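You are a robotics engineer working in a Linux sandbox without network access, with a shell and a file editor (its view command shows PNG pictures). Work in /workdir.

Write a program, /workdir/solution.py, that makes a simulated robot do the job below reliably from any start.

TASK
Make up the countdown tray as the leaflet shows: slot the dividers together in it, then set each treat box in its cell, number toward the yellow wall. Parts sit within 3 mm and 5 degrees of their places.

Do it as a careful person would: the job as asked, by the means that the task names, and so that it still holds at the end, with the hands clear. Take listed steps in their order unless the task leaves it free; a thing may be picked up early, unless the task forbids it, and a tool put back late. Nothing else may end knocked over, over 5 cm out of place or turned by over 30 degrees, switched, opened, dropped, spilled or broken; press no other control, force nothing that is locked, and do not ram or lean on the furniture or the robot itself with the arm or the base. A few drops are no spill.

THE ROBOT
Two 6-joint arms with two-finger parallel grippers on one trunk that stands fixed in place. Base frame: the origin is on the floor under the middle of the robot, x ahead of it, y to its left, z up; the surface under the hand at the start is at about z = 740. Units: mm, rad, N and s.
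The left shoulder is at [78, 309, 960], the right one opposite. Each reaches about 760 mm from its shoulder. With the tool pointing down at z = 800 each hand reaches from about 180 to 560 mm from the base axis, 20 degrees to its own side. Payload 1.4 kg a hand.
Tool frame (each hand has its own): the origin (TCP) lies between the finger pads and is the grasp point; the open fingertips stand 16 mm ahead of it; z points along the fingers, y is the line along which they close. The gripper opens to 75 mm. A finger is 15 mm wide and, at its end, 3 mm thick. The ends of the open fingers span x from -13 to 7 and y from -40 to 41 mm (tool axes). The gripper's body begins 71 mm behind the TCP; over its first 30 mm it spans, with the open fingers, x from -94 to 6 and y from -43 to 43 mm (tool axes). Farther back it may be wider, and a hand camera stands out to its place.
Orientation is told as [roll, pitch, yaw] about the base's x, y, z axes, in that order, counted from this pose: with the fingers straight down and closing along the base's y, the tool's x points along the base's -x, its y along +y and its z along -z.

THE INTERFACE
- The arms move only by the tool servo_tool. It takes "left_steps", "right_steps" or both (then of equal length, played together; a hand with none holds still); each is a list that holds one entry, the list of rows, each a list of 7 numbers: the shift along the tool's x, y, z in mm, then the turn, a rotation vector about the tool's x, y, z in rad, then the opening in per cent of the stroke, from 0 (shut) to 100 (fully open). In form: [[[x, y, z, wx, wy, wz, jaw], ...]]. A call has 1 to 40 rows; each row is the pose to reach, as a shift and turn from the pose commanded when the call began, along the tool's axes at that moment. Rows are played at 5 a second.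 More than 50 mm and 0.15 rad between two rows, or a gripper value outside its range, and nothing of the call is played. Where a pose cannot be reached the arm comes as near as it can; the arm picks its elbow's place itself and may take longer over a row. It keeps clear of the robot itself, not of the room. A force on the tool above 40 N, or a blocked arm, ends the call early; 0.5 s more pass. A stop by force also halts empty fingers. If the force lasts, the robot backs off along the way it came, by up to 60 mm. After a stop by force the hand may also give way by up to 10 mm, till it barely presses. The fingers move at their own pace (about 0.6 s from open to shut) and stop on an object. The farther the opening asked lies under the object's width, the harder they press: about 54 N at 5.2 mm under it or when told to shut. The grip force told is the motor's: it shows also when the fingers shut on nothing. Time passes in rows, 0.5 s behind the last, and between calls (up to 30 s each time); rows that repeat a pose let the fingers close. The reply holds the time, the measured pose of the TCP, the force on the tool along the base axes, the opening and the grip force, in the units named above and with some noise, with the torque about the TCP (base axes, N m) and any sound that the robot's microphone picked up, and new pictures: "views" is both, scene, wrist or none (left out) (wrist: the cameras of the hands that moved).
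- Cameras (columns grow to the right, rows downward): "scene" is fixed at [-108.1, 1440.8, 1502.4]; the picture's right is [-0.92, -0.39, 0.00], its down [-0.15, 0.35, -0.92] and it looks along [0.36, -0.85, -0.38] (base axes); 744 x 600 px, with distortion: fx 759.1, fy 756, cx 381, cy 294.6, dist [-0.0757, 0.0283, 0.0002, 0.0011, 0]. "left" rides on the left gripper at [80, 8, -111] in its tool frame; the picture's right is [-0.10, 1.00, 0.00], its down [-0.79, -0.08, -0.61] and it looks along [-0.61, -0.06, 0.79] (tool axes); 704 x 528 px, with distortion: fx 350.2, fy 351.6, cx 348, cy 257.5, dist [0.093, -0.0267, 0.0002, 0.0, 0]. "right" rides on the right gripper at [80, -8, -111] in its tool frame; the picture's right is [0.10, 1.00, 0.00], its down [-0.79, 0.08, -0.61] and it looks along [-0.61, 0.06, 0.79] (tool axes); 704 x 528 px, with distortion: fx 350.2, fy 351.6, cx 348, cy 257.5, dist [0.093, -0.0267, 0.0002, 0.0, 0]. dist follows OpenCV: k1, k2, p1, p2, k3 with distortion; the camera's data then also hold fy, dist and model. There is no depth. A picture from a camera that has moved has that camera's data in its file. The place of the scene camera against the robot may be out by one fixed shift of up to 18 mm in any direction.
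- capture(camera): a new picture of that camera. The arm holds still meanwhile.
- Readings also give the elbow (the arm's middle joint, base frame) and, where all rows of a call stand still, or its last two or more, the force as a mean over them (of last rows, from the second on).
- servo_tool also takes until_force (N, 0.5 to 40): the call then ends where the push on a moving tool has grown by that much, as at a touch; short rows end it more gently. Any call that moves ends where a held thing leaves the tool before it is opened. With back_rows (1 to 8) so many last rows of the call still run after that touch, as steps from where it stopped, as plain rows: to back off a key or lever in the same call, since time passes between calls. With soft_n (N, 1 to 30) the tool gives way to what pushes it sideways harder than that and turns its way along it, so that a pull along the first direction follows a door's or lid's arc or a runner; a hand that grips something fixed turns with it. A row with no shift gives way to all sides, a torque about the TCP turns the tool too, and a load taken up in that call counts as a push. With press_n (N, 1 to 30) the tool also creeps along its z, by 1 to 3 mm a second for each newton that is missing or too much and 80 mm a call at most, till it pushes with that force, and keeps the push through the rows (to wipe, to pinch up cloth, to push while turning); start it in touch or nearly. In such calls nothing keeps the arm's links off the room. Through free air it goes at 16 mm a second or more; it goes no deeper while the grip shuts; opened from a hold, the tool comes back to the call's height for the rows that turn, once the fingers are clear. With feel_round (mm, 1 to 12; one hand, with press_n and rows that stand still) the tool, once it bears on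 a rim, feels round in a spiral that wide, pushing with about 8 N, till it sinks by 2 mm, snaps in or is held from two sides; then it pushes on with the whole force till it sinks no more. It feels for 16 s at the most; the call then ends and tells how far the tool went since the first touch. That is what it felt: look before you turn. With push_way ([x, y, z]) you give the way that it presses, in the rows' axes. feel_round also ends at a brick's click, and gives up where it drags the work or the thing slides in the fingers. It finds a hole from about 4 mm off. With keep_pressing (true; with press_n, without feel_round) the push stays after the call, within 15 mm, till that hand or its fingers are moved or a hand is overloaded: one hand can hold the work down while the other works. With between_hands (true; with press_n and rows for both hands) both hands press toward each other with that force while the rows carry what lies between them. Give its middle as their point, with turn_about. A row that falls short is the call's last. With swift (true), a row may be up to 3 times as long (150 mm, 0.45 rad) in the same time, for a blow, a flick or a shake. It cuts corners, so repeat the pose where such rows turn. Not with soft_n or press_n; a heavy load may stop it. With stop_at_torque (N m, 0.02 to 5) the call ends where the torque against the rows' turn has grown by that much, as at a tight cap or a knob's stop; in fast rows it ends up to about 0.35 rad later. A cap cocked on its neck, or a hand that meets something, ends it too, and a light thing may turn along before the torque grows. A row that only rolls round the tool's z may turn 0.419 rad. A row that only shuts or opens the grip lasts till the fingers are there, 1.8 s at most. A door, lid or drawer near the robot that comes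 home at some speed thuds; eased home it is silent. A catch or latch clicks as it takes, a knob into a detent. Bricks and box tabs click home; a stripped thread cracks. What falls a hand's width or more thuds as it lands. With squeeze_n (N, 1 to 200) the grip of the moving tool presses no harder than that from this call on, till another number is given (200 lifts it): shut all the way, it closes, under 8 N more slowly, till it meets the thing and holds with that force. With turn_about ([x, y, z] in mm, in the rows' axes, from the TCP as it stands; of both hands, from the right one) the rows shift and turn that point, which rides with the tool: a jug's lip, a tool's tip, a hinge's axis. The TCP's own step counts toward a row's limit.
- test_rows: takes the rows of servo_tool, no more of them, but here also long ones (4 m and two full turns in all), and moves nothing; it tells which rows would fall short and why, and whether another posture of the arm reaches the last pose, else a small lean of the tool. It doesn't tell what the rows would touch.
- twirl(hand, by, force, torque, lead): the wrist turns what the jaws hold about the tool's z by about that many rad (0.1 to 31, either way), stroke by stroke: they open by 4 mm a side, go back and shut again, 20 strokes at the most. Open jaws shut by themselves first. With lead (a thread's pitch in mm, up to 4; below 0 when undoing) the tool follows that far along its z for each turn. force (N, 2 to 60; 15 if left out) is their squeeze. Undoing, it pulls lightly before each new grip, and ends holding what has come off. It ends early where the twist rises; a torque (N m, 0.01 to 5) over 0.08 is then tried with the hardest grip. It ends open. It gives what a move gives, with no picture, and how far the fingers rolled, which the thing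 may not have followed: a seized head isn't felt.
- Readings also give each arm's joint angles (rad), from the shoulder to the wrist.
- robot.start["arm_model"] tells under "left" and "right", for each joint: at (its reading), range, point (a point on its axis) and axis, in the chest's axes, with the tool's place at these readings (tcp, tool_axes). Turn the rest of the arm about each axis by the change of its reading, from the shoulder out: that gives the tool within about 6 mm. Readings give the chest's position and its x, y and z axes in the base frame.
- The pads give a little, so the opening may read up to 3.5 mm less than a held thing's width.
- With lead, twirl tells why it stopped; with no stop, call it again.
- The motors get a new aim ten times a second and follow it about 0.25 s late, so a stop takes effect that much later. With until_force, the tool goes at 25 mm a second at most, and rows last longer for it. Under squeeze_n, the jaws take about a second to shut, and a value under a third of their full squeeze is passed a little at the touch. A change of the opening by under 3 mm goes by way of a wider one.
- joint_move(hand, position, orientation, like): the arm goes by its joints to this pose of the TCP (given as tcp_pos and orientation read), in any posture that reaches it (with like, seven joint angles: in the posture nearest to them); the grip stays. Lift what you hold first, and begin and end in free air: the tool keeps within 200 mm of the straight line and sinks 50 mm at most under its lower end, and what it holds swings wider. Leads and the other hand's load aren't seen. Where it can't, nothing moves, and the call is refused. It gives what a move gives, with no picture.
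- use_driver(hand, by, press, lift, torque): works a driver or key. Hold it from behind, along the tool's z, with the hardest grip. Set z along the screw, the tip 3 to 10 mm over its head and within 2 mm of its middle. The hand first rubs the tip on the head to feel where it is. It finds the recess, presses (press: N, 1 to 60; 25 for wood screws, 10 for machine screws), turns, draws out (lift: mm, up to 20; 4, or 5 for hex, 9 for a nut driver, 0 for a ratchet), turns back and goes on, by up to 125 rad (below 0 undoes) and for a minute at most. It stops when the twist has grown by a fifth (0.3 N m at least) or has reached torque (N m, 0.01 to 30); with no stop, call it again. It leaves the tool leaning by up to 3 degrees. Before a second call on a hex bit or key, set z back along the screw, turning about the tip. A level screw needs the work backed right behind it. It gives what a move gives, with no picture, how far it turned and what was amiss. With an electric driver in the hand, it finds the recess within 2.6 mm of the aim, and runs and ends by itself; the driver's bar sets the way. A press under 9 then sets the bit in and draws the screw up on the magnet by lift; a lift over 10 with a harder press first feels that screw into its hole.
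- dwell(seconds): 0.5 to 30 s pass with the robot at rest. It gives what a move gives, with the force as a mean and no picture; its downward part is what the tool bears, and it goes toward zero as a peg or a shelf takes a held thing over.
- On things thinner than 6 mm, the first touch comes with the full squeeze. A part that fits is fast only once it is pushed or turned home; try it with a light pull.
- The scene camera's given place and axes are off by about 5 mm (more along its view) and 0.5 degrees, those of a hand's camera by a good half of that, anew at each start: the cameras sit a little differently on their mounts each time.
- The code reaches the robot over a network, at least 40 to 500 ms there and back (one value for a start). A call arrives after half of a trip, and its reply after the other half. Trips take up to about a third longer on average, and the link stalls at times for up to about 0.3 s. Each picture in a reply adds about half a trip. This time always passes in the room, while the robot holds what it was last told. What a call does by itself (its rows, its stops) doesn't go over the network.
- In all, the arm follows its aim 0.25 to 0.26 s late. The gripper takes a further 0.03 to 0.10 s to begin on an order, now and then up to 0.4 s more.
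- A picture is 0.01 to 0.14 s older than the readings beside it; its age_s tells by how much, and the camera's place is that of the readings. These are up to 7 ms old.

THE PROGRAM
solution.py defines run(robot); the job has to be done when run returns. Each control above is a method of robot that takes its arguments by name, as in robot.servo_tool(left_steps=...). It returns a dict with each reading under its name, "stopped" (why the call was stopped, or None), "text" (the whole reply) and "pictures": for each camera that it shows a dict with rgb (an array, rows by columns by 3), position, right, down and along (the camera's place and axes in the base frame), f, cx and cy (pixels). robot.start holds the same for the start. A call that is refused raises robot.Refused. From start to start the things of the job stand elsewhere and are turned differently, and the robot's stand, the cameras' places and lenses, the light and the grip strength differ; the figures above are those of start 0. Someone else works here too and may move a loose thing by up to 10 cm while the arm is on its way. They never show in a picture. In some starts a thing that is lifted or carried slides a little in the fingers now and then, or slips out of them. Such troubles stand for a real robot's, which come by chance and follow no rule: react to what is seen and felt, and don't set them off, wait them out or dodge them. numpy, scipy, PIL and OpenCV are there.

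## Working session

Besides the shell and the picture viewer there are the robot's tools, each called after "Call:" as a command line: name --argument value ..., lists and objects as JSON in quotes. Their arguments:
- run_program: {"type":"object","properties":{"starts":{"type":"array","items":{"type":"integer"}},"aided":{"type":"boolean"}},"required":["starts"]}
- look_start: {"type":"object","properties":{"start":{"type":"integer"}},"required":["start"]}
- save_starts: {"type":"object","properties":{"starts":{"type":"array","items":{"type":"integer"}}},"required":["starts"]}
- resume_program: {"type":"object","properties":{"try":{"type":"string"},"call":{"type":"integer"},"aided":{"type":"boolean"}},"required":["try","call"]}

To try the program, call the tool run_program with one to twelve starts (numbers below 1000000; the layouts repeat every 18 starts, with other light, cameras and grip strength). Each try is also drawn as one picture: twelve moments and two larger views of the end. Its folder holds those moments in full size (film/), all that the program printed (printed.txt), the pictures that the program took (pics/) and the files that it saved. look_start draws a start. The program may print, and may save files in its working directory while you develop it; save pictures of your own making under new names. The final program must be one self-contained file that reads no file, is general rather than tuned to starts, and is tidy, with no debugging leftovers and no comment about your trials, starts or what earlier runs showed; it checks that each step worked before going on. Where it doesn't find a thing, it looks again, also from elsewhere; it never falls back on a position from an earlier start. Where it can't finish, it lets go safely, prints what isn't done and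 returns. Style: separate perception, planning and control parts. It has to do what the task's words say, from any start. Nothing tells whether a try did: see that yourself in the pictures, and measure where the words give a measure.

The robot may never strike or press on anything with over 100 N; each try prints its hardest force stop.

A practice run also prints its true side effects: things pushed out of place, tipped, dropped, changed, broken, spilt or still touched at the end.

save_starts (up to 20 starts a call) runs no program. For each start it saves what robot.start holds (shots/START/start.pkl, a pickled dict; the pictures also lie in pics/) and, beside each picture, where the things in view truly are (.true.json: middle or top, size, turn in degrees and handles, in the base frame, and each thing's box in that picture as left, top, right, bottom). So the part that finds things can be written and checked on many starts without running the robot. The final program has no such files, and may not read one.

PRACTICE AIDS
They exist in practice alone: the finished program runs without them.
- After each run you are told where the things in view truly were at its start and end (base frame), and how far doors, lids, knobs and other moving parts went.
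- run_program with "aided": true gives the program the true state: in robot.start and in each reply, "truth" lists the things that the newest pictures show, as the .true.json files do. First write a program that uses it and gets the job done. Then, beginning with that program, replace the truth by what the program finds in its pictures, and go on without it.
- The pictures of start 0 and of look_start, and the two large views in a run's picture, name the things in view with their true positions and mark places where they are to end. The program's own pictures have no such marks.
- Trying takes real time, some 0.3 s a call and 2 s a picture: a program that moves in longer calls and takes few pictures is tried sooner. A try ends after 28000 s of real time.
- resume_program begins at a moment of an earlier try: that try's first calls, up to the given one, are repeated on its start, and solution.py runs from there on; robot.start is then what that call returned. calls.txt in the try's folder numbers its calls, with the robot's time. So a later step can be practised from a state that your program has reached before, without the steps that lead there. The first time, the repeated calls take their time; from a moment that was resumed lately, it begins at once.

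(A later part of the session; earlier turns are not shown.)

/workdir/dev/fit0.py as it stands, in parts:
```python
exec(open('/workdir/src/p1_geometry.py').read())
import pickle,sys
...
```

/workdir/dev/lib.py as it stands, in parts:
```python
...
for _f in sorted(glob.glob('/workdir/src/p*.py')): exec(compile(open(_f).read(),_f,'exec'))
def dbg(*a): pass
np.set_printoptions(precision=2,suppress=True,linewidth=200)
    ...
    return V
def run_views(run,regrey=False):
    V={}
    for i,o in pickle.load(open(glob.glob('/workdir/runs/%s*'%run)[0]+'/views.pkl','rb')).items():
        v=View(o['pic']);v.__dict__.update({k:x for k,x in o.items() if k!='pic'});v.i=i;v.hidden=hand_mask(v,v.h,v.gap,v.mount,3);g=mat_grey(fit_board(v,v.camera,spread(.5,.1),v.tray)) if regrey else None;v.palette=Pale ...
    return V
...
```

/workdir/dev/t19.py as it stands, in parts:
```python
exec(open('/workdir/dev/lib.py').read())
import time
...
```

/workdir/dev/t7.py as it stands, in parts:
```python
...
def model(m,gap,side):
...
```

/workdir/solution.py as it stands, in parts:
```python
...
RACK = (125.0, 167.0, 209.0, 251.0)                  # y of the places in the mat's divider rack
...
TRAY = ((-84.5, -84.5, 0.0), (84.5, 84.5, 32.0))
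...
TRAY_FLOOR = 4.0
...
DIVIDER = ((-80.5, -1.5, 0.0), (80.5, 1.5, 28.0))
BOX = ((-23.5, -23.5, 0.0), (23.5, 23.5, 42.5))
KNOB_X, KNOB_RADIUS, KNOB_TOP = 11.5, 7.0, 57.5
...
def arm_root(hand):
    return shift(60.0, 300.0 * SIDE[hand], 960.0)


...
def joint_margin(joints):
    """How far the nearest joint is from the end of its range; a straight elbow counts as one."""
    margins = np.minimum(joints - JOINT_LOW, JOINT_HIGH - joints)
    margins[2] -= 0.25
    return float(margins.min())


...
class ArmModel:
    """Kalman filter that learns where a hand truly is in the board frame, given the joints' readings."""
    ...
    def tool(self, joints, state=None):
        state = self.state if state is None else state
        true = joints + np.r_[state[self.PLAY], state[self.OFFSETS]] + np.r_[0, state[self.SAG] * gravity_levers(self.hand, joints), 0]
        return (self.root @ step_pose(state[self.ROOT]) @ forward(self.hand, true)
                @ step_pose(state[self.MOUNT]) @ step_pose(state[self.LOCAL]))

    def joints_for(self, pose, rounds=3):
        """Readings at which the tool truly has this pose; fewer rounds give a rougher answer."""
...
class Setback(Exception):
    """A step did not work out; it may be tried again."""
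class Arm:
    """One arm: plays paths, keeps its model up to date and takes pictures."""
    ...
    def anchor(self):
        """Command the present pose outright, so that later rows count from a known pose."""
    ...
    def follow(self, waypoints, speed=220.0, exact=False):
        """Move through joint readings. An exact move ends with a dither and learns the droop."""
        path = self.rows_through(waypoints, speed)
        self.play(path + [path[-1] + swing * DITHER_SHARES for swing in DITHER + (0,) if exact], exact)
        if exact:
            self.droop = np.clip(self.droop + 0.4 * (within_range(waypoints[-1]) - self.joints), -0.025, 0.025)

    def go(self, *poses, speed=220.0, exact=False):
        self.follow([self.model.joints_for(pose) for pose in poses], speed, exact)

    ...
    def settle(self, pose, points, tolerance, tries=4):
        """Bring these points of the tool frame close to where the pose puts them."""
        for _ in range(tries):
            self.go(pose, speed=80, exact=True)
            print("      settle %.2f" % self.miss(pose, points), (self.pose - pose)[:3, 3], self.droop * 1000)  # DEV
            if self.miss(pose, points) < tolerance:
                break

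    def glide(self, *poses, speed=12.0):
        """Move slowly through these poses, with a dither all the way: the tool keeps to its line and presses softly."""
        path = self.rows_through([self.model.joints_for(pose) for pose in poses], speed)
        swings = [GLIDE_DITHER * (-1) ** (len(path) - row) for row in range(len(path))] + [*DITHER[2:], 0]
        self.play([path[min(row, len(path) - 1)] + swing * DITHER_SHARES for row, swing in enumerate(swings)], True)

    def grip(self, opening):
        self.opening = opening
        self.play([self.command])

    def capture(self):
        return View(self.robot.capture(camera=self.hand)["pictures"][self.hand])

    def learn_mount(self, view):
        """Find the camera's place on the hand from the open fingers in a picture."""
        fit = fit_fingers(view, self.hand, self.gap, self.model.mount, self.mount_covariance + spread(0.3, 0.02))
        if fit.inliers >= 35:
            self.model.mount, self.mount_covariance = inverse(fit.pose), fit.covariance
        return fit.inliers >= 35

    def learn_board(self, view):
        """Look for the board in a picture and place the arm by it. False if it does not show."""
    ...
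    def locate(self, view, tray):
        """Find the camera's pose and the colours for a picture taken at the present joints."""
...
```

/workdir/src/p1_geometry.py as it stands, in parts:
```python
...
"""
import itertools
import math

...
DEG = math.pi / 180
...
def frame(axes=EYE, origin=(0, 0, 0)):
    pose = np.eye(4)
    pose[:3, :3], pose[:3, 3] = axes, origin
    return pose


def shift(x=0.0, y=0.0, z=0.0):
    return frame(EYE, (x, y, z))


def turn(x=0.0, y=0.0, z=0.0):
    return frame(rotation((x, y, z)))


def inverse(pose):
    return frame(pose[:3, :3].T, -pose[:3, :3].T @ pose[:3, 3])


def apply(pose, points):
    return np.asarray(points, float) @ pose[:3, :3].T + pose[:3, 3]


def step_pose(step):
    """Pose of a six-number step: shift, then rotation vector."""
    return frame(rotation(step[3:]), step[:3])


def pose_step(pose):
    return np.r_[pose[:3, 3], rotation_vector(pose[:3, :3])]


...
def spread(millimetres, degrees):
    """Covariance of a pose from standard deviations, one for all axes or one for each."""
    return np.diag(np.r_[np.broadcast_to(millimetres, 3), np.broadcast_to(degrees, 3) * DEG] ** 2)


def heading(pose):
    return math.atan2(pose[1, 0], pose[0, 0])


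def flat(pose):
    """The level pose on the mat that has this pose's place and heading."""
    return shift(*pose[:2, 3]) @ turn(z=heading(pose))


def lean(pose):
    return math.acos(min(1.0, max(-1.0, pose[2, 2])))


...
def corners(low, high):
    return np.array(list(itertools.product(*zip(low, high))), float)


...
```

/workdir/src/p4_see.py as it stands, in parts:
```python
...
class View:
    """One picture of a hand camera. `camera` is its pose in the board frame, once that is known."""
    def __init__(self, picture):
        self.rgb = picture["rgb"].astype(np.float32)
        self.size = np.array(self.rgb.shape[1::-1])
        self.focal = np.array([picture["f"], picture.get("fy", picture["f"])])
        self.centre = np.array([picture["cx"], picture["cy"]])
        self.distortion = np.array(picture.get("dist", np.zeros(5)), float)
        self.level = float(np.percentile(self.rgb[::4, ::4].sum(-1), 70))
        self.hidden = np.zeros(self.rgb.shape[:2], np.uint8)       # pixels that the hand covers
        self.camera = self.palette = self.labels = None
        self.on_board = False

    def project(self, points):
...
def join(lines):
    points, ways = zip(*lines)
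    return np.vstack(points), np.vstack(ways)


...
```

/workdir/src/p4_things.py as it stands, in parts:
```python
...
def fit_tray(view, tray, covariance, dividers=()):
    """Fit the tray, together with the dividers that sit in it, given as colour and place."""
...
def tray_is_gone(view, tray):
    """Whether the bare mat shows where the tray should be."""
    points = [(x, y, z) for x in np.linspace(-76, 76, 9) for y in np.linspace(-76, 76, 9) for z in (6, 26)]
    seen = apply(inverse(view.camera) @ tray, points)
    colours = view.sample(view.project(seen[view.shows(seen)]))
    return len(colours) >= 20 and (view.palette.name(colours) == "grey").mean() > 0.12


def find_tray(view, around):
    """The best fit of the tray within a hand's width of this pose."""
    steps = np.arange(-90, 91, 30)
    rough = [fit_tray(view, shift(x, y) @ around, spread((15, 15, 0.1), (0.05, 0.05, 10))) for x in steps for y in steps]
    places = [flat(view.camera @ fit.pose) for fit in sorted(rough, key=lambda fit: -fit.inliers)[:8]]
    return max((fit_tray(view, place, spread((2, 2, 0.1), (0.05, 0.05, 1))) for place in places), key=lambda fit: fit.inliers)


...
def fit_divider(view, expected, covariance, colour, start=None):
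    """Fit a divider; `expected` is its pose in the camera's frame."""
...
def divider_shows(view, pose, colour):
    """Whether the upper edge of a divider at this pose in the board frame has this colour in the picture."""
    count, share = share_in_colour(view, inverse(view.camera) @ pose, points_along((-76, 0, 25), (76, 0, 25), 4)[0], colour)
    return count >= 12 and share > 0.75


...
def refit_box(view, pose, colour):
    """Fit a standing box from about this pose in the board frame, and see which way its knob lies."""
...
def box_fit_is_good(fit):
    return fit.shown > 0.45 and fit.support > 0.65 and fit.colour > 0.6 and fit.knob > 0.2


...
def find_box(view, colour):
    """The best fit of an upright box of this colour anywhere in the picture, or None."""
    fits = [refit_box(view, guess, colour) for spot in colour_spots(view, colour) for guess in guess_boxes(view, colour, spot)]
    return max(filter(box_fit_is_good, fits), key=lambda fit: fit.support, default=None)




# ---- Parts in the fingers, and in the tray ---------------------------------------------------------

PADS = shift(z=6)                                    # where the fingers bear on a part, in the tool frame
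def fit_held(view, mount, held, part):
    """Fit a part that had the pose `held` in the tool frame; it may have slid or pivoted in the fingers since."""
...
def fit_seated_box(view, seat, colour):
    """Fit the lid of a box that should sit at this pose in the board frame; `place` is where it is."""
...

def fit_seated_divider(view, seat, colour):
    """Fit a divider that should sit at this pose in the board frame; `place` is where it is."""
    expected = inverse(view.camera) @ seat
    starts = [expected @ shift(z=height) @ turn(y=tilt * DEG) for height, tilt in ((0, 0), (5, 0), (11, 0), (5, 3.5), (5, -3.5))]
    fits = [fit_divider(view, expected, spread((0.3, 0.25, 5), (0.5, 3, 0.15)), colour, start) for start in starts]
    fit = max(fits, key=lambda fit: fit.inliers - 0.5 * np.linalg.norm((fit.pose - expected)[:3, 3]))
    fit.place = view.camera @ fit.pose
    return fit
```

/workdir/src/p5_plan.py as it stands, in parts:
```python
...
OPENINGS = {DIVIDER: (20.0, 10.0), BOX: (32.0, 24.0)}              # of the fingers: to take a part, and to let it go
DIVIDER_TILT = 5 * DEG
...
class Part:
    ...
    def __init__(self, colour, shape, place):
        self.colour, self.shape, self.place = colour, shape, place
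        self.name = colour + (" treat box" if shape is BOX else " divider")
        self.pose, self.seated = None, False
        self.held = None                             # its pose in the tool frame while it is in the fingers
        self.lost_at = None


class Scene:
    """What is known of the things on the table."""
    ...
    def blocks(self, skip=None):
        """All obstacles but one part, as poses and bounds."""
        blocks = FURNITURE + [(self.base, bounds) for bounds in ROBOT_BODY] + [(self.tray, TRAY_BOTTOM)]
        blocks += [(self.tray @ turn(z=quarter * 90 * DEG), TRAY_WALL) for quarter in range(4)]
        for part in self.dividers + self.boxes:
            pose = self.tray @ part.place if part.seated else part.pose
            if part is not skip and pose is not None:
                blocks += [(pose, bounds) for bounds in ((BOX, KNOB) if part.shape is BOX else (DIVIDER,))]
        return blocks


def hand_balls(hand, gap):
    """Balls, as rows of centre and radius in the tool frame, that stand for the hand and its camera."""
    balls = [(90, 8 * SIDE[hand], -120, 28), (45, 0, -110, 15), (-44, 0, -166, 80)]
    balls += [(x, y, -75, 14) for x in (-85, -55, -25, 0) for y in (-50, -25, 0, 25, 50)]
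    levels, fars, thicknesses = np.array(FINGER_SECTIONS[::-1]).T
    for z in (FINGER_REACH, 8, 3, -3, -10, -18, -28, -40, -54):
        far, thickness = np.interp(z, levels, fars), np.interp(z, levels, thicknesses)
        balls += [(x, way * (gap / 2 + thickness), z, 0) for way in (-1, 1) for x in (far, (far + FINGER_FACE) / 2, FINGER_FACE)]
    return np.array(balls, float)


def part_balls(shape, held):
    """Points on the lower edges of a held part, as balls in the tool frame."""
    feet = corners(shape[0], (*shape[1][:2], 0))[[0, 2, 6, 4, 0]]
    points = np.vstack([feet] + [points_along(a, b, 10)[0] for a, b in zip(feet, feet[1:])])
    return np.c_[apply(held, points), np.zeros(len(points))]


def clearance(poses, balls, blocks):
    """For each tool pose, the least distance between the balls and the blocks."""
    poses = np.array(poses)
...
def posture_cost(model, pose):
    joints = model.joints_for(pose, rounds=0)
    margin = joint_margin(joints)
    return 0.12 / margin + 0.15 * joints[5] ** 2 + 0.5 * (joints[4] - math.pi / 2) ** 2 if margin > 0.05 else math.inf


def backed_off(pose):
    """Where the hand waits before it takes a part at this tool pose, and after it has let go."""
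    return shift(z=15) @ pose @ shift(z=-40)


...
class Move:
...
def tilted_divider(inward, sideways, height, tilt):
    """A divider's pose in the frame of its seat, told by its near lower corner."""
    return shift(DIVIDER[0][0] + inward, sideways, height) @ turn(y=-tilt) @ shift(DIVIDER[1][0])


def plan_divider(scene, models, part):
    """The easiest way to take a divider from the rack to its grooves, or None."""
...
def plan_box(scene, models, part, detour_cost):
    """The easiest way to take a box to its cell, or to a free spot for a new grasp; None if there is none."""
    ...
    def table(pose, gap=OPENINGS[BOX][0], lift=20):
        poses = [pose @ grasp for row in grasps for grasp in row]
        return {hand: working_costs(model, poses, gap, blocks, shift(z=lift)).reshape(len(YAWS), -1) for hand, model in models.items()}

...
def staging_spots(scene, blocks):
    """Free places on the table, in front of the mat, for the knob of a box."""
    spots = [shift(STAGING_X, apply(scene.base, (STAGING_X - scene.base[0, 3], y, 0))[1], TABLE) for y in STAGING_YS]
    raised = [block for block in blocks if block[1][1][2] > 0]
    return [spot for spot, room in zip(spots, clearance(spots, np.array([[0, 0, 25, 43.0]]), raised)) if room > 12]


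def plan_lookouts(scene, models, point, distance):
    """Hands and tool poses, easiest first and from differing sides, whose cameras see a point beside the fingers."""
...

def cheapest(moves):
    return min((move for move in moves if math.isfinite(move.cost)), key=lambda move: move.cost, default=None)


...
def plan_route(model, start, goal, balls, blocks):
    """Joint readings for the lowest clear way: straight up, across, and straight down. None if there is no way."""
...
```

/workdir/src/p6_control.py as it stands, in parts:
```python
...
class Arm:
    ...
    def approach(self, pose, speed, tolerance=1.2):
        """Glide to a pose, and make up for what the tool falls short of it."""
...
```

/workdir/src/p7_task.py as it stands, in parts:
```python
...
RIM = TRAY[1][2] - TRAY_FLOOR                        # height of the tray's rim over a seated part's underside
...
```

```bash
cd /workdir && cp src/p7_task.py dev/p7_old.py && cat > src/p7_work.py <<'E'
# ---- Both arms at the table ---------------------------------------------------------------------------

def far_lookout(azimuth):
    return np.array([azimuth, 0.3, 1.25, 1.33, math.pi / 2, 0])


def near_lookout(azimuth):
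    return np.array([azimuth, -0.15, 1.75, 1.48, math.pi / 2, 0])


PARK = near_lookout(-0.7)
TRAY_LOOKOUTS = [far_lookout(0.35), far_lookout(0.55), near_lookout(0.5), far_lookout(0.1)]
SEARCH_LOOKOUTS = [far_lookout(0.7), far_lookout(0.15), far_lookout(-0.25), far_lookout(-0.75),
                   near_lookout(-1.0), near_lookout(-0.3), near_lookout(0.3), near_lookout(0.85)]
GAPS = {DIVIDER: (0.8, 4.5), BOX: (9.0, 17.0)}       # what the fingers read when they hold a part
SIDE_TRIALS = (0.0, 0.0, 0.7, -0.7, 1.3, -1.3)


class Worker:
    """Looks, gets about, takes and lets go, with one arm at a time while the other is parked."""

    def __init__(self, robot):
        self.robot, self.scene = robot, Scene()
        self.arms = {hand: Arm(robot, hand) for hand in ("right", "left")}
        self.models = {hand: arm.model for hand, arm in self.arms.items()}
        self.arm = None                              # the arm at work
        self.load = None                             # the part in its fingers

    def look(self):
        """Take a picture, and follow the tray in it."""
        view = self.arm.locate(self.arm.capture(), self.scene.tray)
        seated = [(part.colour, part.place) for part in self.scene.dividers if part.seated]
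        fit = fit_tray(view, self.scene.tray, spread((1, 1, 0.1), (0.05, 0.05, 0.5)), seated)
        if view.on_board and fit.inliers >= 60:
            self.scene.tray = flat(view.camera @ fit.pose)
        view.tray_edges = fit.inliers
        dbg("   look", view.on_board, view.fit.inliers, "tray", fit.inliers, len(fit.errors), self.scene.tray[:2, 3], "%.2f" % (heading(self.scene.tray) / DEG))  # DEV
        return view

    def get_bearings(self):
        """Learn the arm's camera and its place against the board."""
        arm = self.arm
        arm.anchor()
        arm.learn_mount(View(self.robot.start["pictures"][arm.hand]))
        for lookout in TRAY_LOOKOUTS:
            arm.follow([lookout])
            view = arm.capture()
            arm.learn_mount(view)
            if arm.learn_board(view):
                self.scene.base = arm.model.root @ step_pose(arm.model.state[ArmModel.ROOT]) @ inverse(arm_root(arm.hand))
                return arm.locate(view, self.scene.tray)
        raise Setback(f"the {arm.hand} camera does not find the mat and the tray")

    def survey(self):
        """Look over the whole table with both hands and note where the parts are."""
        views = []
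        for self.arm in self.arms.values():
            views.append(self.get_bearings())
            for lookout in (far_lookout(-0.4), near_lookout(0.1), PARK):
                self.arm.follow([lookout])
                views.append(self.look())
        self.arm = None
        self.note_rack(views)
        for part in self.scene.boxes:
            fit = max(filter(None, (find_box(view, part.colour) for view in views)), key=box_fit_quality, default=None)
            part.pose = None if fit is None else fit.place
            dbg(part.name, fit and (part.pose[:3, 3], round(heading(part.pose) / DEG - 90), round(lean(part.pose) / DEG), "%.2f" % fit.knob_lead))  # DEV

    def note_rack(self, views):
        """Give each divider that is not placed yet the first free place of the rack that shows its colour."""
        loose = [part for part in self.scene.dividers if not part.seated]
        for part, y in itertools.product(loose, RACK):
            free = all(other.pose is None or abs(y - other.pose[1, 3]) > 10 for other in loose)
            if part.pose is None and free and any(divider_shows(view, shift(y=y), part.colour) for view in views):
                part.pose = shift(y=y)

    def search_views(self, around):
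        """Pictures in which to seek a thing: first of the place where it was, then of the whole table."""
        for hand, pose in [] if around is None else plan_lookouts(self.scene, self.models, around, 260)[:3]:
            self.use(hand)
            self.travel(pose)
            yield self.look()
        for hand in sorted(self.arms, key=lambda hand: self.arms[hand] is not self.arm):
            self.use(hand)
            for lookout in SEARCH_LOOKOUTS:
                self.travel(self.arm.model.tool(lookout))
                yield self.look()

    def seek_tray(self):
        say("SEEK TRAY")  # DEV
        for lookout in TRAY_LOOKOUTS:
            self.travel(self.arm.model.tool(lookout))
            view = self.look()
            fit = find_tray(view, self.scene.tray)
            if view.on_board and fit.inliers >= 120:
                self.scene.tray = flat(view.camera @ fit.pose)
                return

    def use(self, hand):
        """Set this arm to work, and park the other."""
        if self.arm is not self.arms[hand]:
            self.park()
        self.arm = self.arms[hand]
        return self.arm

    def park(self):
        if self.arm is not None:
            self.travel(self.arm.model.tool(PARK))
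            self.arm = None

    def travel(self, goal, exact=False):
        """Go to a tool pose on a way that is clear for the hand and its load."""
        arm, load = self.arm, self.load
        balls = hand_balls(arm.hand, max(arm.gap, arm.opening))
        if load is not None:
            balls = np.vstack([balls, part_balls(load.shape, load.held)])
        route = plan_route(arm.model, arm.pose, goal, balls, self.scene.blocks(load))
        if route is None:
            raise Setback("there is no clear way")
        arm.follow(route, exact=exact)

    def reaches(self, pose):
        """Whether the arm can bring its load, as it lies in the fingers, into this pose."""
        return joint_margin(self.arm.model.joints_for(pose @ inverse(self.load.held))) > 0

    def hover(self, place):
        """Hold the load at a place over the tray, and see anew where the tray is and how the load is held."""
        part = self.load
        for _ in range(3):
            goal = self.scene.tray @ place @ inverse(part.held)
            if np.linalg.norm((goal - self.arm.pose)[:3, 3]) > 15:
                self.travel(goal, exact=True)
            view = self.look()
            fit = fit_held(view, self.arm.model.mount, part.gripped, part)
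            part.held = fit.held
            dbg("   held", fit.inliers, len(fit.errors), pose_step(inverse(PADS) @ fit.held @ inverse(part.gripped) @ PADS) * [1, 1, 1, 57, 57, 57])  # DEV
            if np.abs(pose_step(inverse(PADS) @ fit.held @ inverse(part.gripped) @ PADS) * [1, 1, 1, 30, 30, 30]).max() > 3: say("SHIFTED", pose_step(inverse(PADS) @ fit.held @ inverse(part.gripped) @ PADS) * [1, 1, 1, 57, 57, 57])  # DEV
            if view.tray_edges >= 15 and not tray_is_gone(view, self.scene.tray):
                return
            self.seek_tray()
        raise Setback("the tray does not show")

    def holds(self, part):
        return self.arm.opening == 0 and GAPS[part.shape][0] < self.arm.gap < GAPS[part.shape][1]

    def close_on(self, part, held):
        """Shut the fingers on a part that has the pose `held` in the tool frame."""
        self.arm.grip(0)
        dbg("   gap", self.arm.gap)  # DEV
        if not self.holds(part):
            raise Setback("the fingers did not close on it")
        self.load, part.held, part.gripped = part, held, held

    def feet(self, pose):
        """The lower corners of the load, in the frame of this pose."""
        low, high = self.load.shape
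        return apply(inverse(pose) @ self.arm.pose @ self.load.held, corners(low, (*high[:2], 0)))

    def lift(self, height):
        """Raise the load gently until its lowest corner is this high over the mat."""
        self.arm.glide(shift(z=max(0, height - self.feet(np.eye(4))[:, 2].min())) @ self.arm.pose, speed=28)

    def let_go(self, opening):
        self.load = None
        self.arm.grip(opening)
        self.arm.go(shift(z=30) @ self.arm.pose if opening < 15 else backed_off(self.arm.pose), speed=80)

    def set_down(self, pose):
        """Stand the load on the table or in the rack."""
        part, arm = self.load, self.arm
        if not self.reaches(pose):
            part.held = part.gripped
        self.travel(shift(z=16) @ pose @ inverse(part.held), exact=part.shape is DIVIDER)
        for sideways in SIDE_TRIALS:
            self.look()
            arm.glide(pose @ shift(0, sideways, 14) @ inverse(part.held), pose @ shift(0, sideways, -2.5) @ inverse(part.held), speed=20)
            dbg("   set down", self.feet(pose)[:, 2])  # DEV
            if part.shape is BOX or self.feet(pose)[:, 2].mean() < 3 or sideways == SIDE_TRIALS[-1]:
                break
            self.lift(pose[2, 3] + 16)
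        part.pose = pose
        self.let_go(OPENINGS[part.shape][0 if part.shape is BOX else 1])

    def free_hand(self):
        """After a setback: put back what the hand still holds, or note where it was lost, and draw back."""
        part, arm = self.load, self.arm
        if arm is None:
            return
        if part is not None:
            arm.grip(0)
        if part is not None and self.holds(part):
            if self.scene.in_tray(arm.pose @ part.held, 60):
                self.lift(TRAY[1][2] + 8)
            self.set_down(self.scene.spare_place(part))
        elif arm.opening == 0:
            if part is not None:
                part.pose, part.lost_at = None, (arm.pose @ part.held)[:3, 3] * (1, 1, 0)
            self.let_go(OPENINGS[BOX][1])


E
cat > src/p8_task.py <<'E'
# ======================================================================================
# The task
# ======================================================================================

DIVIDER_FEET = np.array([(DIVIDER[0][0], 0, 0), (DIVIDER[1][0], 0, 0)])
CELL_TRIALS = ((0, 0), (0, 0), (1.5, 0), (-1.5, 0), (0, 1.5), (0, -1.5))
DETOUR_COST = 2.0
ATTEMPTS = 7


# ---- Dividers ---------------------------------------------------------------------------------

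def search_divider(worker, part):
    for view in worker.search_views(part.lost_at):
        worker.note_rack([view])
        if part.pose is not None:
            return
    raise Setback("it is not to be seen")


def take_divider(worker, part, grasp):
    """Lift a divider out of the rack, or out of grooves in which it does not sit right."""
    def sighted(covariance):
        view = worker.look()
        fit = fit_divider(view, inverse(view.camera) @ part.pose, covariance, part.colour)
        dbg("   rack", fit.inliers, len(fit.errors), (view.camera @ fit.pose)[:3, 3])  # DEV
        return view, fit

    arm = worker.arm
    arm.opening = OPENINGS[DIVIDER][0]
    worker.travel(shift(z=35) @ part.pose @ grasp, exact=True)
    view, fit = sighted(spread((2, 1, 0.3), (1, 0.2, 0.5)))
    if fit.inliers < 25:
        part.pose, part.lost_at = None, part.pose[:3, 3]
        raise Setback("it is not where it was seen")
    part.pose = shift(z=part.pose[2, 3]) @ flat(view.camera @ fit.pose)
    arm.approach(part.pose @ grasp, 25, 2.0)
    worker.close_on(part, inverse(grasp))
    part.held = part.gripped = arm.model.mount @ sighted(spread((1, 0.7, 0.2), (1, 0.2, 0.7)))[1].pose
    dbg("   gripped", pose_step(grasp @ part.held) * [1, 1, 1, 57, 57, 57])  # DEV
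    worker.lift(TRAY[1][2] + 8 if worker.scene.in_tray(part.pose) else 18)


def slot_divider(worker, part, place):
    """Dip the near end into its groove, slide it against the wall, lower the far end, and push it home."""
    def tool_at(*where):
        return worker.scene.tray @ place @ tilted_divider(*where) @ inverse(part.held)

    def feet():
        dbg("      feet", apply(inverse(worker.scene.tray @ place) @ arm.pose @ part.held, DIVIDER_FEET).ravel())  # DEV
        return apply(inverse(worker.scene.tray @ place) @ arm.pose @ part.held, DIVIDER_FEET)

    arm = worker.arm
    for sideways in SIDE_TRIALS:
        worker.hover(place @ tilted_divider(1, 0, RIM + 10, DIVIDER_TILT))
        if not worker.reaches(worker.scene.tray @ place):
            raise Setback("it has turned too far in the fingers")
        arm.settle(tool_at(1, sideways, RIM + 3.5, DIVIDER_TILT), apply(part.held, DIVIDER_FEET), 0.7)
        feet()  # DEV
        arm.glide(tool_at(1, sideways, RIM - 8, DIVIDER_TILT))
        if feet()[0, 2] < RIM - 4:
            for _ in range(3):
                arm.glide(tool_at(-1.3, sideways, RIM - 8, 0.85 * DIVIDER_TILT))
                near, far = feet()
                if near[0] < DIVIDER[0][0] + 0.3 and abs(far[1] - sideways) < 0.7:
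                    break
            arm.glide(tool_at(-1.3, sideways, RIM - 8, 0.5 * DEG))
            if feet()[1, 2] < RIM - 3.5:
                arm.glide(tool_at(0, 0, -2.5, 0))
                if feet()[:, 2].max() < 10:
                    return
        say("   missed")  # DEV
        worker.lift(TRAY[1][2] + 6)
    raise Setback("it does not enter its grooves")


def check_divider(worker, part, place):
    """See from the side whether a divider has gone all the way down."""
    seat = worker.scene.tray @ place
    worker.travel(plan_side_view(worker.scene, worker.arm.model, worker.arm.pose, seat))
    view = worker.look()
    fit = fit_seated_divider(view, worker.scene.tray @ place, part.colour)
    say("   divider", fit.inliers, len(fit.errors), apply(inverse(worker.scene.tray @ place) @ fit.place, DIVIDER_FEET).ravel())  # DEV
    if fit.inliers < 25:
        part.pose, part.lost_at = None, seat[:3, 3]
        raise Setback("it does not show in its grooves")
    part.pose, part.seated = fit.place, worker.scene.sits_right(part, fit.place)
    if not part.seated:
        raise Setback("it stands proud of its grooves")


def place_divider(worker, part):
    if part.pose is None:
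        search_divider(worker, part)
    move = plan_divider(worker.scene, worker.models, part)
    if move is None:
        raise Setback("it is out of reach")
    dbg("  plan", move.hand, "%.1f" % move.cost, "pitch", round(math.asin(-move.grasp[2, 0]) / DEG))  # DEV
    place = part.place @ turn(z=move.flip)
    worker.use(move.hand)
    take_divider(worker, part, move.grasp)
    slot_divider(worker, part, place)
    part.pose = worker.scene.tray @ place
    worker.let_go(OPENINGS[DIVIDER][1])
    check_divider(worker, part, place)


# ---- Treat boxes ---------------------------------------------------------------------------------

def spot_box(scene, view, part):
    """The fit of a box that stands on the table or in a free cell anywhere in a picture, or None."""
    fits = [fit_seated_box(view, scene.tray @ other.place, part.colour) for other in scene.boxes if not other.seated]
    return max(filter(seated_fit_is_good, fits), key=lambda fit: fit.support, default=None) or find_box(view, part.colour)


def search_box(worker, part):
    say("SEARCH", part.name, part.lost_at)  # DEV
    for view in worker.search_views(part.lost_at):
        fit = spot_box(worker.scene, view, part)
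        if fit is not None:
            part.pose, part.seated = fit.place, worker.scene.sits_right(part, fit.place)
            say("   found", part.pose[:3, 3], part.seated)  # DEV
            return
    raise Setback("it is not to be seen")


def reach_box(worker, part, detour_cost):
    """Bring the better hand close to a box, and see it from there; gives the move."""
    scene = worker.scene
    for _ in range(5):
        move = plan_box(scene, worker.models, part, detour_cost)
        if move is None:
            part.pose, part.lost_at = None, part.pose[:3, 3]
            raise Setback("it is out of reach")
        dbg("  plan", move.hand, "%.1f" % move.cost, "pitch", round(math.asin(-move.grasp[2, 0]) / DEG), move.goal is not None and move.goal[:2, 3])  # DEV
        worker.use(move.hand).opening = OPENINGS[BOX][0]
        worker.travel(backed_off(part.pose @ move.grasp))
        view = worker.look()
        fit = refit_box(view, part.pose, part.colour)
        dbg("   box shown %.2f sup %.2f col %.2f knob %.2f lead %.2f" % (fit.shown, fit.support, fit.colour, fit.knob, fit.knob_lead), pose_step(inverse(part.pose) @ fit.place) * [1, 1, 1, 57, 57, 57])  # DEV
        if scene.in_tray(part.pose) or not box_fit_is_good(fit) or fit.support < 0.85:
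            fit = spot_box(scene, view, part)
        if fit is None:
            part.pose, part.lost_at = None, part.pose[:3, 3]
            raise Setback("it is not where it was seen")
        change, part.pose = pose_step(inverse(part.pose) @ fit.place), fit.place
        if np.linalg.norm(change[:3]) < 10 and np.linalg.norm(change[3:]) < 9 * DEG:
            return move
        say("MOVED", part.name, change * [1, 1, 1, 57, 57, 57])  # DEV
    raise Setback("it does not stay where it was seen")


def take_box(worker, part, grasp):
    arm = worker.arm
    arm.approach(part.pose @ grasp, 45)
    held = inverse(arm.pose) @ part.pose
    held[1, 3] -= apply(held, (KNOB_X, 0, 50))[1]    # the closing fingers centre the knob
    worker.close_on(part, held)
    if worker.scene.in_tray(part.pose):
        worker.lift(TRAY[1][2] + 8)


def seat_box(worker, part):
    """Lower a box into its cell; if it lands on an edge, lift it and aim anew."""
    def tool_at(height, offset=(0, 0)):
        return worker.scene.tray @ part.place @ shift(*offset, height) @ inverse(part.held)

    def height():
        dbg("      box", pose_step(inverse(worker.scene.tray @ part.place) @ arm.pose @ part.held) * [1, 1, 1, 57, 57, 57])  # DEV
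        return worker.feet(worker.scene.tray @ part.place)[:, 2].mean()

    arm = worker.arm
    for offset in CELL_TRIALS:
        worker.hover(part.place @ shift(z=BOX[1][2] + 9))
        if not worker.reaches(worker.scene.tray @ part.place):
            raise Setback("it has turned too far in the fingers")
        arm.glide(tool_at(RIM + 8, offset), tool_at(RIM - 7, offset), speed=20)
        if height() < RIM - 3.5:
            arm.glide(tool_at(-1.5), speed=25)
            if height() < 8:
                arm.approach(tool_at(0.5), 12, 1.3)
                return
        say("   missed")  # DEV
        worker.lift(TRAY_FLOOR + BOX[1][2] + 7)
    raise Setback("it does not enter its cell")


def check_box(worker, view, part):
    """Note whether a picture shows a box right in its cell; if not, it has to be sought."""
    seat = worker.scene.tray @ part.place
    fit = fit_seated_box(view, seat, part.colour)
    part.seated = seated_fit_is_good(fit) and worker.scene.sits_right(part, fit.place)
    (dbg if part.seated else say)("   seated", part.colour, "shown %.2f sup %.2f col %.2f knob %.2f" % (fit.shown, fit.support, fit.colour, fit.knob), pose_step(inverse(seat) @ fit.place) * [1, 1, 1, 57, 57, 57])  # DEV
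    part.pose, part.lost_at = None, seat[:3, 3]


def place_box(worker, part):
    if part.pose is None:
        search_box(worker, part)
    for detours in range(0 if part.seated else 4):
        move = reach_box(worker, part, DETOUR_COST * 2 ** detours)
        take_box(worker, part, move.grasp)
        if move.goal is None:
            seat_box(worker, part)
            part.pose = worker.scene.tray @ part.place
            worker.let_go(OPENINGS[BOX][1])
            check_box(worker, worker.look(), part)
            return
        worker.set_down(move.goal)


# ---- The whole job ---------------------------------------------------------------------------------

def persist(worker, step, part):
    """Try a step for a part until it sits in its place; tells whether it does."""
    for _ in range(ATTEMPTS):
        say(part.name)  # DEV
        try:
            worker.free_hand()
            step(worker, part)
        except Setback as setback:
            print(f"The {part.name}: {setback}.")
            say("SETBACK", setback)  # DEV
        if part.seated:
            break
    return part.seated


def inspect(worker):
    """Look over the whole tray once more."""
    view = next(worker.search_views(worker.scene.tray[:3, 3] + (0, 0, BOX[1][2])))
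    for part in worker.scene.boxes:
        if part.seated:
            check_box(worker, view, part)


def make_up_tray(worker):
    scene = worker.scene
    worker.survey()
    for part in scene.boxes:
        if part.pose is None:
            with contextlib.suppress(Setback):
                search_box(worker, part)
    if all(persist(worker, place_divider, part) for part in scene.dividers):
        for last_round in (False, True):
            for part in scene.boxes:
                if not part.seated:
                    persist(worker, place_box, part)
            if not last_round:
                worker.free_hand()
                inspect(worker)


def run(robot):
    worker = Worker(robot)
    for step in (make_up_tray, Worker.free_hand, Worker.park):
        try:
            step(worker)
        except Setback as setback:
            print(f"Stopped: {setback}.")
    left = [part.name for part in worker.scene.dividers + worker.scene.boxes if not part.seated]
    print("Not in place: " + ", ".join(left) + "." if left else "The tray is made up.")
E
rm src/p7_task.py
python - <<'E'
import re
p='/workdir/src/p1_geometry.py';s=open(p).read();s=s.replace("import itertools\n","import contextlib\nimport itertools\n");open(p,'w').write(s)
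p='/workdir/src/p4_see.py';s=open(p).read();s=s.replace("        self.on_board = False\n","        self.on_board, self.tray_edges = False, 0                  # whether the mat was matched, and how much of the tray\n");open(p,'w').write(s)
p='/workdir/src/p4_things.py';s=open(p).read()
s=s.replace("default=None)\n\n\n\n\n# ---- Parts","default=None)\n\n\n# ---- Parts")
s=s.replace('''def fit_seated_divider(''','''def seated_fit_is_good(fit):
    return fit.shown > 0.5 and fit.support > 0.7 and fit.colour > 0.6 and fit.knob > 0.1


def fit_seated_divider(''')
s=s.rstrip('\n')+'\n\n\n'
open(p,'w').write(s)
p='/workdir/src/p5_plan.py';s=open(p).read()
s=s.replace('''        self.held = None                             # its pose in the tool frame while it is in the fingers
        self.lost_at = None
''','''        self.gripped = self.held = None              # its pose in the tool frame: when it was taken, and as last seen
        self.lost_at = None                          # where to begin a search for it
''')
s=s.replace('''        return blocks


def hand_balls''','''        return blocks

    def in_tray(self, pose, margin=0.0):
        return np.abs((inverse(self.tray) @ pose)[:2, 3]).max() < TRAY[1][0] + margin

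    def sits_right(self, part, pose):
        """Whether a part that is seen at this pose is in its place."""
        error = inverse(self.tray @ part.place) @ pose
        if part.shape is DIVIDER:
            return apply(error, DIVIDER[:2])[:, 2].max() - DIVIDER[1][2] < 3.2 and error[2, 3] + DIVIDER[1][0] * abs(error[2, 0]) < 3.5
        return np.linalg.norm(error[:2, 3]) < 2.8 and error[2, 3] < 3.5 and max(abs(heading(error)), lean(error)) < 4.5 * DEG

    def spare_place(self, part):
        """Where to put back a part: where it was taken, unless that was in the tray."""
        if not self.in_tray(part.pose):
            return part.pose
        if part.shape is BOX:
            return min(staging_spots(self, self.blocks(part)), key=lambda spot: abs(spot[1, 3])) @ turn(z=heading(part.pose)) @ shift(-KNOB_X)
        taken = [other.pose[1, 3] for other in self.dividers if other.pose is not None and not other.seated]
        return shift(y=next(y for y in RACK if all(abs(y - other) > 10 for other in taken)))


def hand_balls''')
s=s.replace("return apply(error, DIVIDER[:2])[:, 2].max() - DIVIDER[1][2] < 3.2 and error[2, 3]","return error[2, 3]")
s=s.replace('''def cheapest(moves):''','''def plan_side_view(scene, model, pose, seat):
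    """A tool pose, beside and above this one, from which the camera sees the face of a divider."""
    poses = [shift(*(way * seat[:3, 1] + (0, 0, up))) @ pose for way in (-75, 75) for up in (30, 55)]
    room = clearance(poses, hand_balls(model.hand, 20), scene.blocks())
    return poses[np.argmin([min(posture_cost(model, pose), 100) for pose in poses] + 200.0 * (room < 12))]


def cheapest(moves):''')
open(p,'w').write(s)
E
cat > dev/devlog.py <<'E'


# ---- DEV ONLY
import pickle as _pk, time as _time, traceback as _tb, copy as _copy, sys as _sys
_DBG=[];_VIEWS={};LOG=None
def dbg(*a): _DBG.append('%4d '%(len(LOG.log)-1 if LOG else 0)+' '.join(str(x) for x in a))
def say(*a):
    dbg(*a);print('[%d t%.0f]'%(len(LOG.log)-1,LOG.now()),*a)
class _Log:
    def __init__(s,r): s._r=r;s.start=r.start;s.Refused=r.Refused;s.log=[('start',{},r.start)];s.t0=_time.time()
    def now(s): return [e[2]['t'] for e in s.log if 't' in e[2]][-1]
    def __getattr__(s,n):
        def f(**k):
            r=getattr(s._r,n)(**k);s.log.append((n,k,dict(r)))
            if r.get('stopped') or 'sound' in r.get('text','') or 'heard' in r.get('text',''): say('   CALL',r.get('stopped'),[l for l in r['text'].split('\n') if 'sound' in l or 'heard' in l])
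            return r
        return f
_look=Worker.look
def _look2(self):
    v=_look(self);arm=self.arm
    _VIEWS[len(LOG.log)-1]=dict(pic=LOG.log[-1][2]['pictures'][arm.hand],h=arm.hand,gap=arm.gap,mount=arm.model.mount,camera=v.camera,grey=v.palette.grey,tray=self.scene.tray,tool=arm.pose,on_board=v.on_board,fits=[],caller=_sys._getframe(1).f_code.co_name,model=_copy.deepcopy(arm.model.__dict__),joints=arm.joints,
        parts=[_copy.deepcopy(p.__dict__) for p in self.scene.dividers+self.scene.boxes],base=self.scene.base,load=self.load and self.load.name)
    return v
Worker.look=_look2
_run=run
def run(robot):
    np.set_printoptions(precision=2,suppress=True,linewidth=200)
    global LOG
    LOG=_Log(robot)
    try: _run(LOG)
    except Exception: print(_tb.format_exc())
    finally:
        open('debug.txt','w').write('\n'.join(_DBG)+'\n')
        _pk.dump((LOG.log,_VIEWS),open('log.pkl','wb'));print('real',round(_time.time()-LOG.t0),'cpu',round(_time.process_time()),'calls',len(LOG.log),'pics',sum(e[0]=='capture' for e in LOG.log))
E
sed -i 's/^def dbg(\*a): pass/def dbg(*a): pass\nsay=print/' dev/lib.py
python - <<'E'
p='/workdir/dev/lib.py';s=open(p).read()
s=s.replace("""pickle.load(open(glob.glob('/workdir/runs/%s*'%run)[0]+'/views.pkl','rb')).items()""","raw_views(run).items()")
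s=s.replace("def run_views(","""def raw_views(run):
    import os
    d=glob.glob('/workdir/runs/%s*'%run)[0]
    return pickle.load(open(d+'/views.pkl','rb')) if os.path.exists(d+'/views.pkl') else pickle.load(open(d+'/log.pkl','rb'))[1]
def run_views(""")
open(p,'w').write(s)
E
bash dev/build.sh dev/devlog.py && python -m pyflakes solution.py 2>/dev/null | head; python dev/t19.py 1 | tail -5
```

```text
black 27 [441.19   0.14   0.36  -0.38   0.1    1.15   0.95   1.61] [83.61  0.78  0.36  0.77  0.5   0.15  0.03  0.61]
red 21 [526.21  -0.19   0.62  -0.16  -0.04   1.18   0.98   1.68] [121.21   0.37   0.79   0.46   0.45   0.14   0.04   0.55]
purple 11 [554.7    0.77   0.56  -0.76   0.81   1.19   0.9    1.15] [95.61  0.97  1.1   0.96  1.44  0.13  0.06  0.44]
white 3 [467.2    0.03   0.38  -0.05   0.67   1.21   0.76   1.5 ] [57.35  0.12  0.06  0.02  0.5   0.05  0.04  0.08]
133.4066026210785
```

```bash
cd /workdir && cat dev/t19.py
```

```text
exec(open('/workdir/dev/lib.py').read())
import time
V=load_views();st={};t0=time.time();bad=[]
for v in V[::int(sys.argv[1])]:
    for n in BOX_STEPS:
        f=find_box(v,n)
        if n not in v.boxes: continue
        P,tilt=v.boxes[n];c=apply(inverse(v.camera)@P,corners(*BOX));d=np.linalg.norm(P[:3,3]-v.camera[:3,3]);vis=v.shows(c).mean()
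        if f is None:
            if vis==1 and d<650: print('MISS',v.tag,n,round(d),tilt);bad.append((v,n))
            continue
        e=(f.place-P)[:3,3];ey=wrap(heading(f.place)-heading(P))/DEG
        if np.linalg.norm(e[:2])>8 or abs(ey)>8: print('WRONG',v.tag,n,round(d),e,round(ey),tilt,'shown %.2f sup %.2f col %.2f knob %.2f lead %.2f'%(f.shown,f.support,f.colour,f.knob,f.knob_lead));bad.append((v,n))
        elif not tilt: st.setdefault(n,[]).append(np.r_[d,e,ey,f.support,f.knob,f.knob_lead])
        else: st.setdefault('tilted',[]).append(np.r_[d,e*0,lean(f.place)/DEG-tilt,f.support])
for n,a in st.items(): a=np.array(a);print(n,len(a),a.mean(0),a.std(0))
print(time.time()-t0)
ims=[]
for v,n in bad[:24]:
    c=v.project(apply(inverse(v.camera)@v.boxes[n][0],(0,0,25)));ims.append(cv2.warpAffine(bgr(v),np.array([[2.,0,120-2*c[0]],[0,2,120-2*c[1]]]),(240,240)))
if ims: mont(ims,'pics/a.png',6,1)
```

Call:
run_program --starts '[56,66]'

```text
start 56: the program ran to its end; ended at 886 s after 355 calls; force stops 0; side effects: none; picture: runs/009_start56/film.png
truly, at the start (base frame, mm): black divider middle [530.0, 120.0, 760.0], turned 0.0 degrees; purple divider middle [530.0, 162.0, 760.0], turned 0.0 degrees; black divider middle [530.0, 204.0, 760.0], turned 0.0 degrees; purple divider middle [530.0, 246.0, 760.0], turned 0.0 degrees; orange treat box middle [578.0, -521.0, 769.0], turned -162.0 degrees; white treat box middle [500.0, 422.0, 769.0], turned 77.0 degrees; green treat box middle [462.0, -233.0, 775.0], turned 153.0 degrees; purple treat box middle [688.0, -425.0, 775.0], turned 76.0 degrees; yellow treat box middle [404.0, 365.0, 772.0], turned 40.0 degrees; red treat box middle [661.0, -244.0, 775.0], turned -32.0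 degrees; teal treat box middle [542.0, -148.0, 775.0], turned -57.0 degrees; pink treat box middle [676.0, 370.0, 772.0], turned 84.0 degrees; black treat box middle [461.0, -335.0, 775.0], turned -30.0 degrees
truly, at the end (base frame, mm): orange treat box middle [588.0, 53.0, 779.0], turned -91.0 degrees; white treat box middle [588.0, 1.0, 779.0], turned -91.0 degrees; green treat box middle [586.0, -54.0, 779.0], turned -91.0 degrees; purple treat box middle [535.0, 54.0, 779.0], turned -91.0 degrees; yellow treat box middle [404.0, 365.0, 772.0], turned 40.0 degrees; red treat box middle [534.0, -53.0, 779.0], turned -91.0 degrees; teal treat box middle [482.0, 55.0, 779.0], turned -91.0 degrees; pink treat box middle [482.0, 2.0, 779.0], turned -91.0 degrees; black treat box middle [480.0, -52.0, 779.0], turned -91.0 degrees
-125.44  369.79   -5.96]
[233 t571]    found [-125.42  369.71   -5.96] False
The yellow treat box: it is not where it was seen.
[235 t576] SETBACK it is not where it was seen
[235 t576] yellow treat box
[235 t576] SEARCH yellow treat box [-125.42  369.71   -5.96]
[237 t582]    found [-125.51  369.88   -5.93] False
The yellow treat box: it is not where it was seen.
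[239 t587] SETBACK it is not where it was seen
[239 t587] yellow treat box
[239 t587] SEARCH yellow treat box [-125.51  369.88   -5.93]
[241 t592]    found [-125.5   369.74   -5.94] False
The yellow treat box: it is not where it was seen.
[243 t597] SETBACK it is not where it was seen
[243 t597] purple treat box
[269 t667] black treat box
[284 t705] pink treat box
[308 t770] teal treat box
[325 t806] yellow treat box
[325 t806] SEARCH yellow treat box [-125.5   369.74   -5.94]
[328 t814]    found [-125.37  369.82   -6.01] False
The yellow treat box: it is not where it was seen.
[330 t820] SETBACK it is not where it was seen
[330 t820] yellow treat box
[330 t820] SEARCH yellow treat box [-125.37  369.82   -6.01]
[332 t825]    found [-125.49  369.82   -5.93] False
The yellow treat box: it is not where it was seen.
[334 t830] SETBACK it is not where it was seen
[334 t830] yellow treat box
[334 t830] SEARCH yellow treat box [-125.49  369.82   -5.93]
[336 t835]    found [-125.38  369.77   -6.  ] False
The yellow treat box: it is not where it was seen.
[338 t840] SETBACK it is not where it was seen
[338 t840] yellow treat box
[338 t840] SEARCH yellow treat box [-125.38  369.77   -6.  ]
[340 t846]    found [-125.46  369.84   -5.96] False
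The yellow treat box: it is not where it was seen.
[342 t851] SETBACK it is not where it was seen
[342 t851] yellow treat box
[342 t851] SEARCH yellow treat box [-125.46  369.84   -5.96]
[344 t856]    found [-125.44  369.74   -5.97] False
The yellow treat box: it is not where it was seen.
[346 t861] SETBACK it is not where it was seen
[346 t861] yellow treat box
[346 t861] SEARCH yellow treat box [-125.44  369.74   -5.97]
[348 t866]    found [-125.38  369.77   -5.95] False
The yellow treat box: it is not where it was seen.
[350 t872] SETBACK it is not where it was seen
[350 t872] yellow treat box
[350 t872] SEARCH yellow treat box [-125.38  369.77   -5.95]
[352 t877]    found [-125.43  369.81   -5.97] False
The yellow treat box: it is not where it was seen.
[354 t882] SETBACK it is not where it was seen
Not in place: yellow treat box.
real 1167 cpu 49 calls 356 pics 88

start 66: the program ran to its end; ended at 781 s after 302 calls; force stops 0; side effects: none; picture: runs/009_start66/film.png
truly, at the start (base frame, mm): black divider middle [480.0, 170.0, 760.0], turned 0.0 degrees; purple divider middle [480.0, 212.0, 760.0], turned 0.0 degrees; black divider middle [480.0, 254.0, 760.0], turned 0.0 degrees; purple divider middle [480.0, 296.0, 760.0], turned 0.0 degrees; orange treat box middle [564.0, -394.0, 775.0], turned 5.0 degrees; white treat box middle [610.0, 419.0, 772.0], turned -134.0 degrees; green treat box middle [633.0, -14.0, 775.0], turned -101.0 degrees; purple treat box middle [232.0, -221.0, 769.0], turned -65.0 degrees; yellow treat box middle [344.0, 252.0, 772.0], turned -174.0 degrees; red treat box middle [441.0, -231.0, 775.0], turned 123.0 degrees; teal treat box middle [476.0, -87.0, 775.0], turned -110.0 degrees; pink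 treat box middle [375.0, 359.0, 775.0], turned -8.0 degrees; black treat box middle [532.0, -207.0, 775.0], turned -85.0 degrees; countdown tray middle [480.0, 45.0, 762.0], turned -90.0 degrees; countdown project board middle [515.0, -5.0, 747.0], turned -90.0 degrees
truly, at the end (base frame, mm): black divider middle [507.0, 47.0, 764.0], turned -90.0 degrees; purple divider middle [480.0, 21.0, 764.0], turned 0.0 degrees; black divider middle [454.0, 48.0, 764.0], turned -90.0 degrees; purple divider middle [480.0, 74.0, 764.0], turned 0.0 degrees; orange treat box middle [534.0, 100.0, 779.0], turned -90.0 degrees; white treat box middle [533.0, 47.0, 779.0], turned -91.0 degrees; green treat box middle [532.0, -5.0, 779.0], turned -90.0 degrees; purple treat box middle [481.0, 101.0, 779.0], turned -90.0 degrees; yellow treat box middle [480.0, 47.0, 779.0], turned -90.0 degrees; red treat box middle [481.0, -5.0, 779.0], turned -91.0 degrees; teal treat box middle [426.0, 100.0, 779.0], turned -91.0 degrees; pink treat box middle [428.0, 48.0, 779.0], turned -90.0 degrees; black treat box middle [427.0, -6.0, 779.0], turned -91.0 degrees
[18 t25] black divider
[37 t82]    divider 163 164 [-80.58   0.11   1.31  80.42   0.29   0.61]
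[37 t82] black divider
[49 t118]    missed
[57 t139]    missed
[68 t168]    missed
[81 t198]    divider 171 171 [-80.59   0.09   1.31  80.41   0.31   0.65]
[81 t198] purple divider
[100 t248]    divider 158 161 [-80.53   0.04  -0.45  80.46  -0.06   0.32]
[100 t248] purple divider
[117 t294]    missed
[131 t328]    divider 154 162 [-80.51   0.06  -0.6   80.48  -0.01   0.06]
[131 t328] green treat box
[143 t356] white treat box
[148 t369]    CALL stopped in row 7 (left hand): the held thing left the tool; the commanded pose is now the measured one []
The white treat box: the left arm stopped short: stopped in row 7 (left hand): the held thing left the tool; the commanded pose is now the measured one.
[149 t370] SETBACK the left arm stopped short: stopped in row 7 (left hand): the held thing left the tool; the commanded pose is now the measured one
[149 t370] white treat box
[152 t374] SEARCH white treat box [120.05 293.97   0.  ]
[154 t377]    found [155.71 364.97  -2.16] False
[156 t381] MOVED white treat box [ 43.17  86.22   0.5    3.2    6.98 -46.89]
[178 t439] orange treat box
[204 t516] red treat box
[218 t556] yellow treat box
[233 t598] purple treat box
[258 t666] black treat box
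[272 t703] pink treat box
[285 t738] teal treat box
The tray is made up.
real 1034 cpu 34 calls 303 pics 65
```

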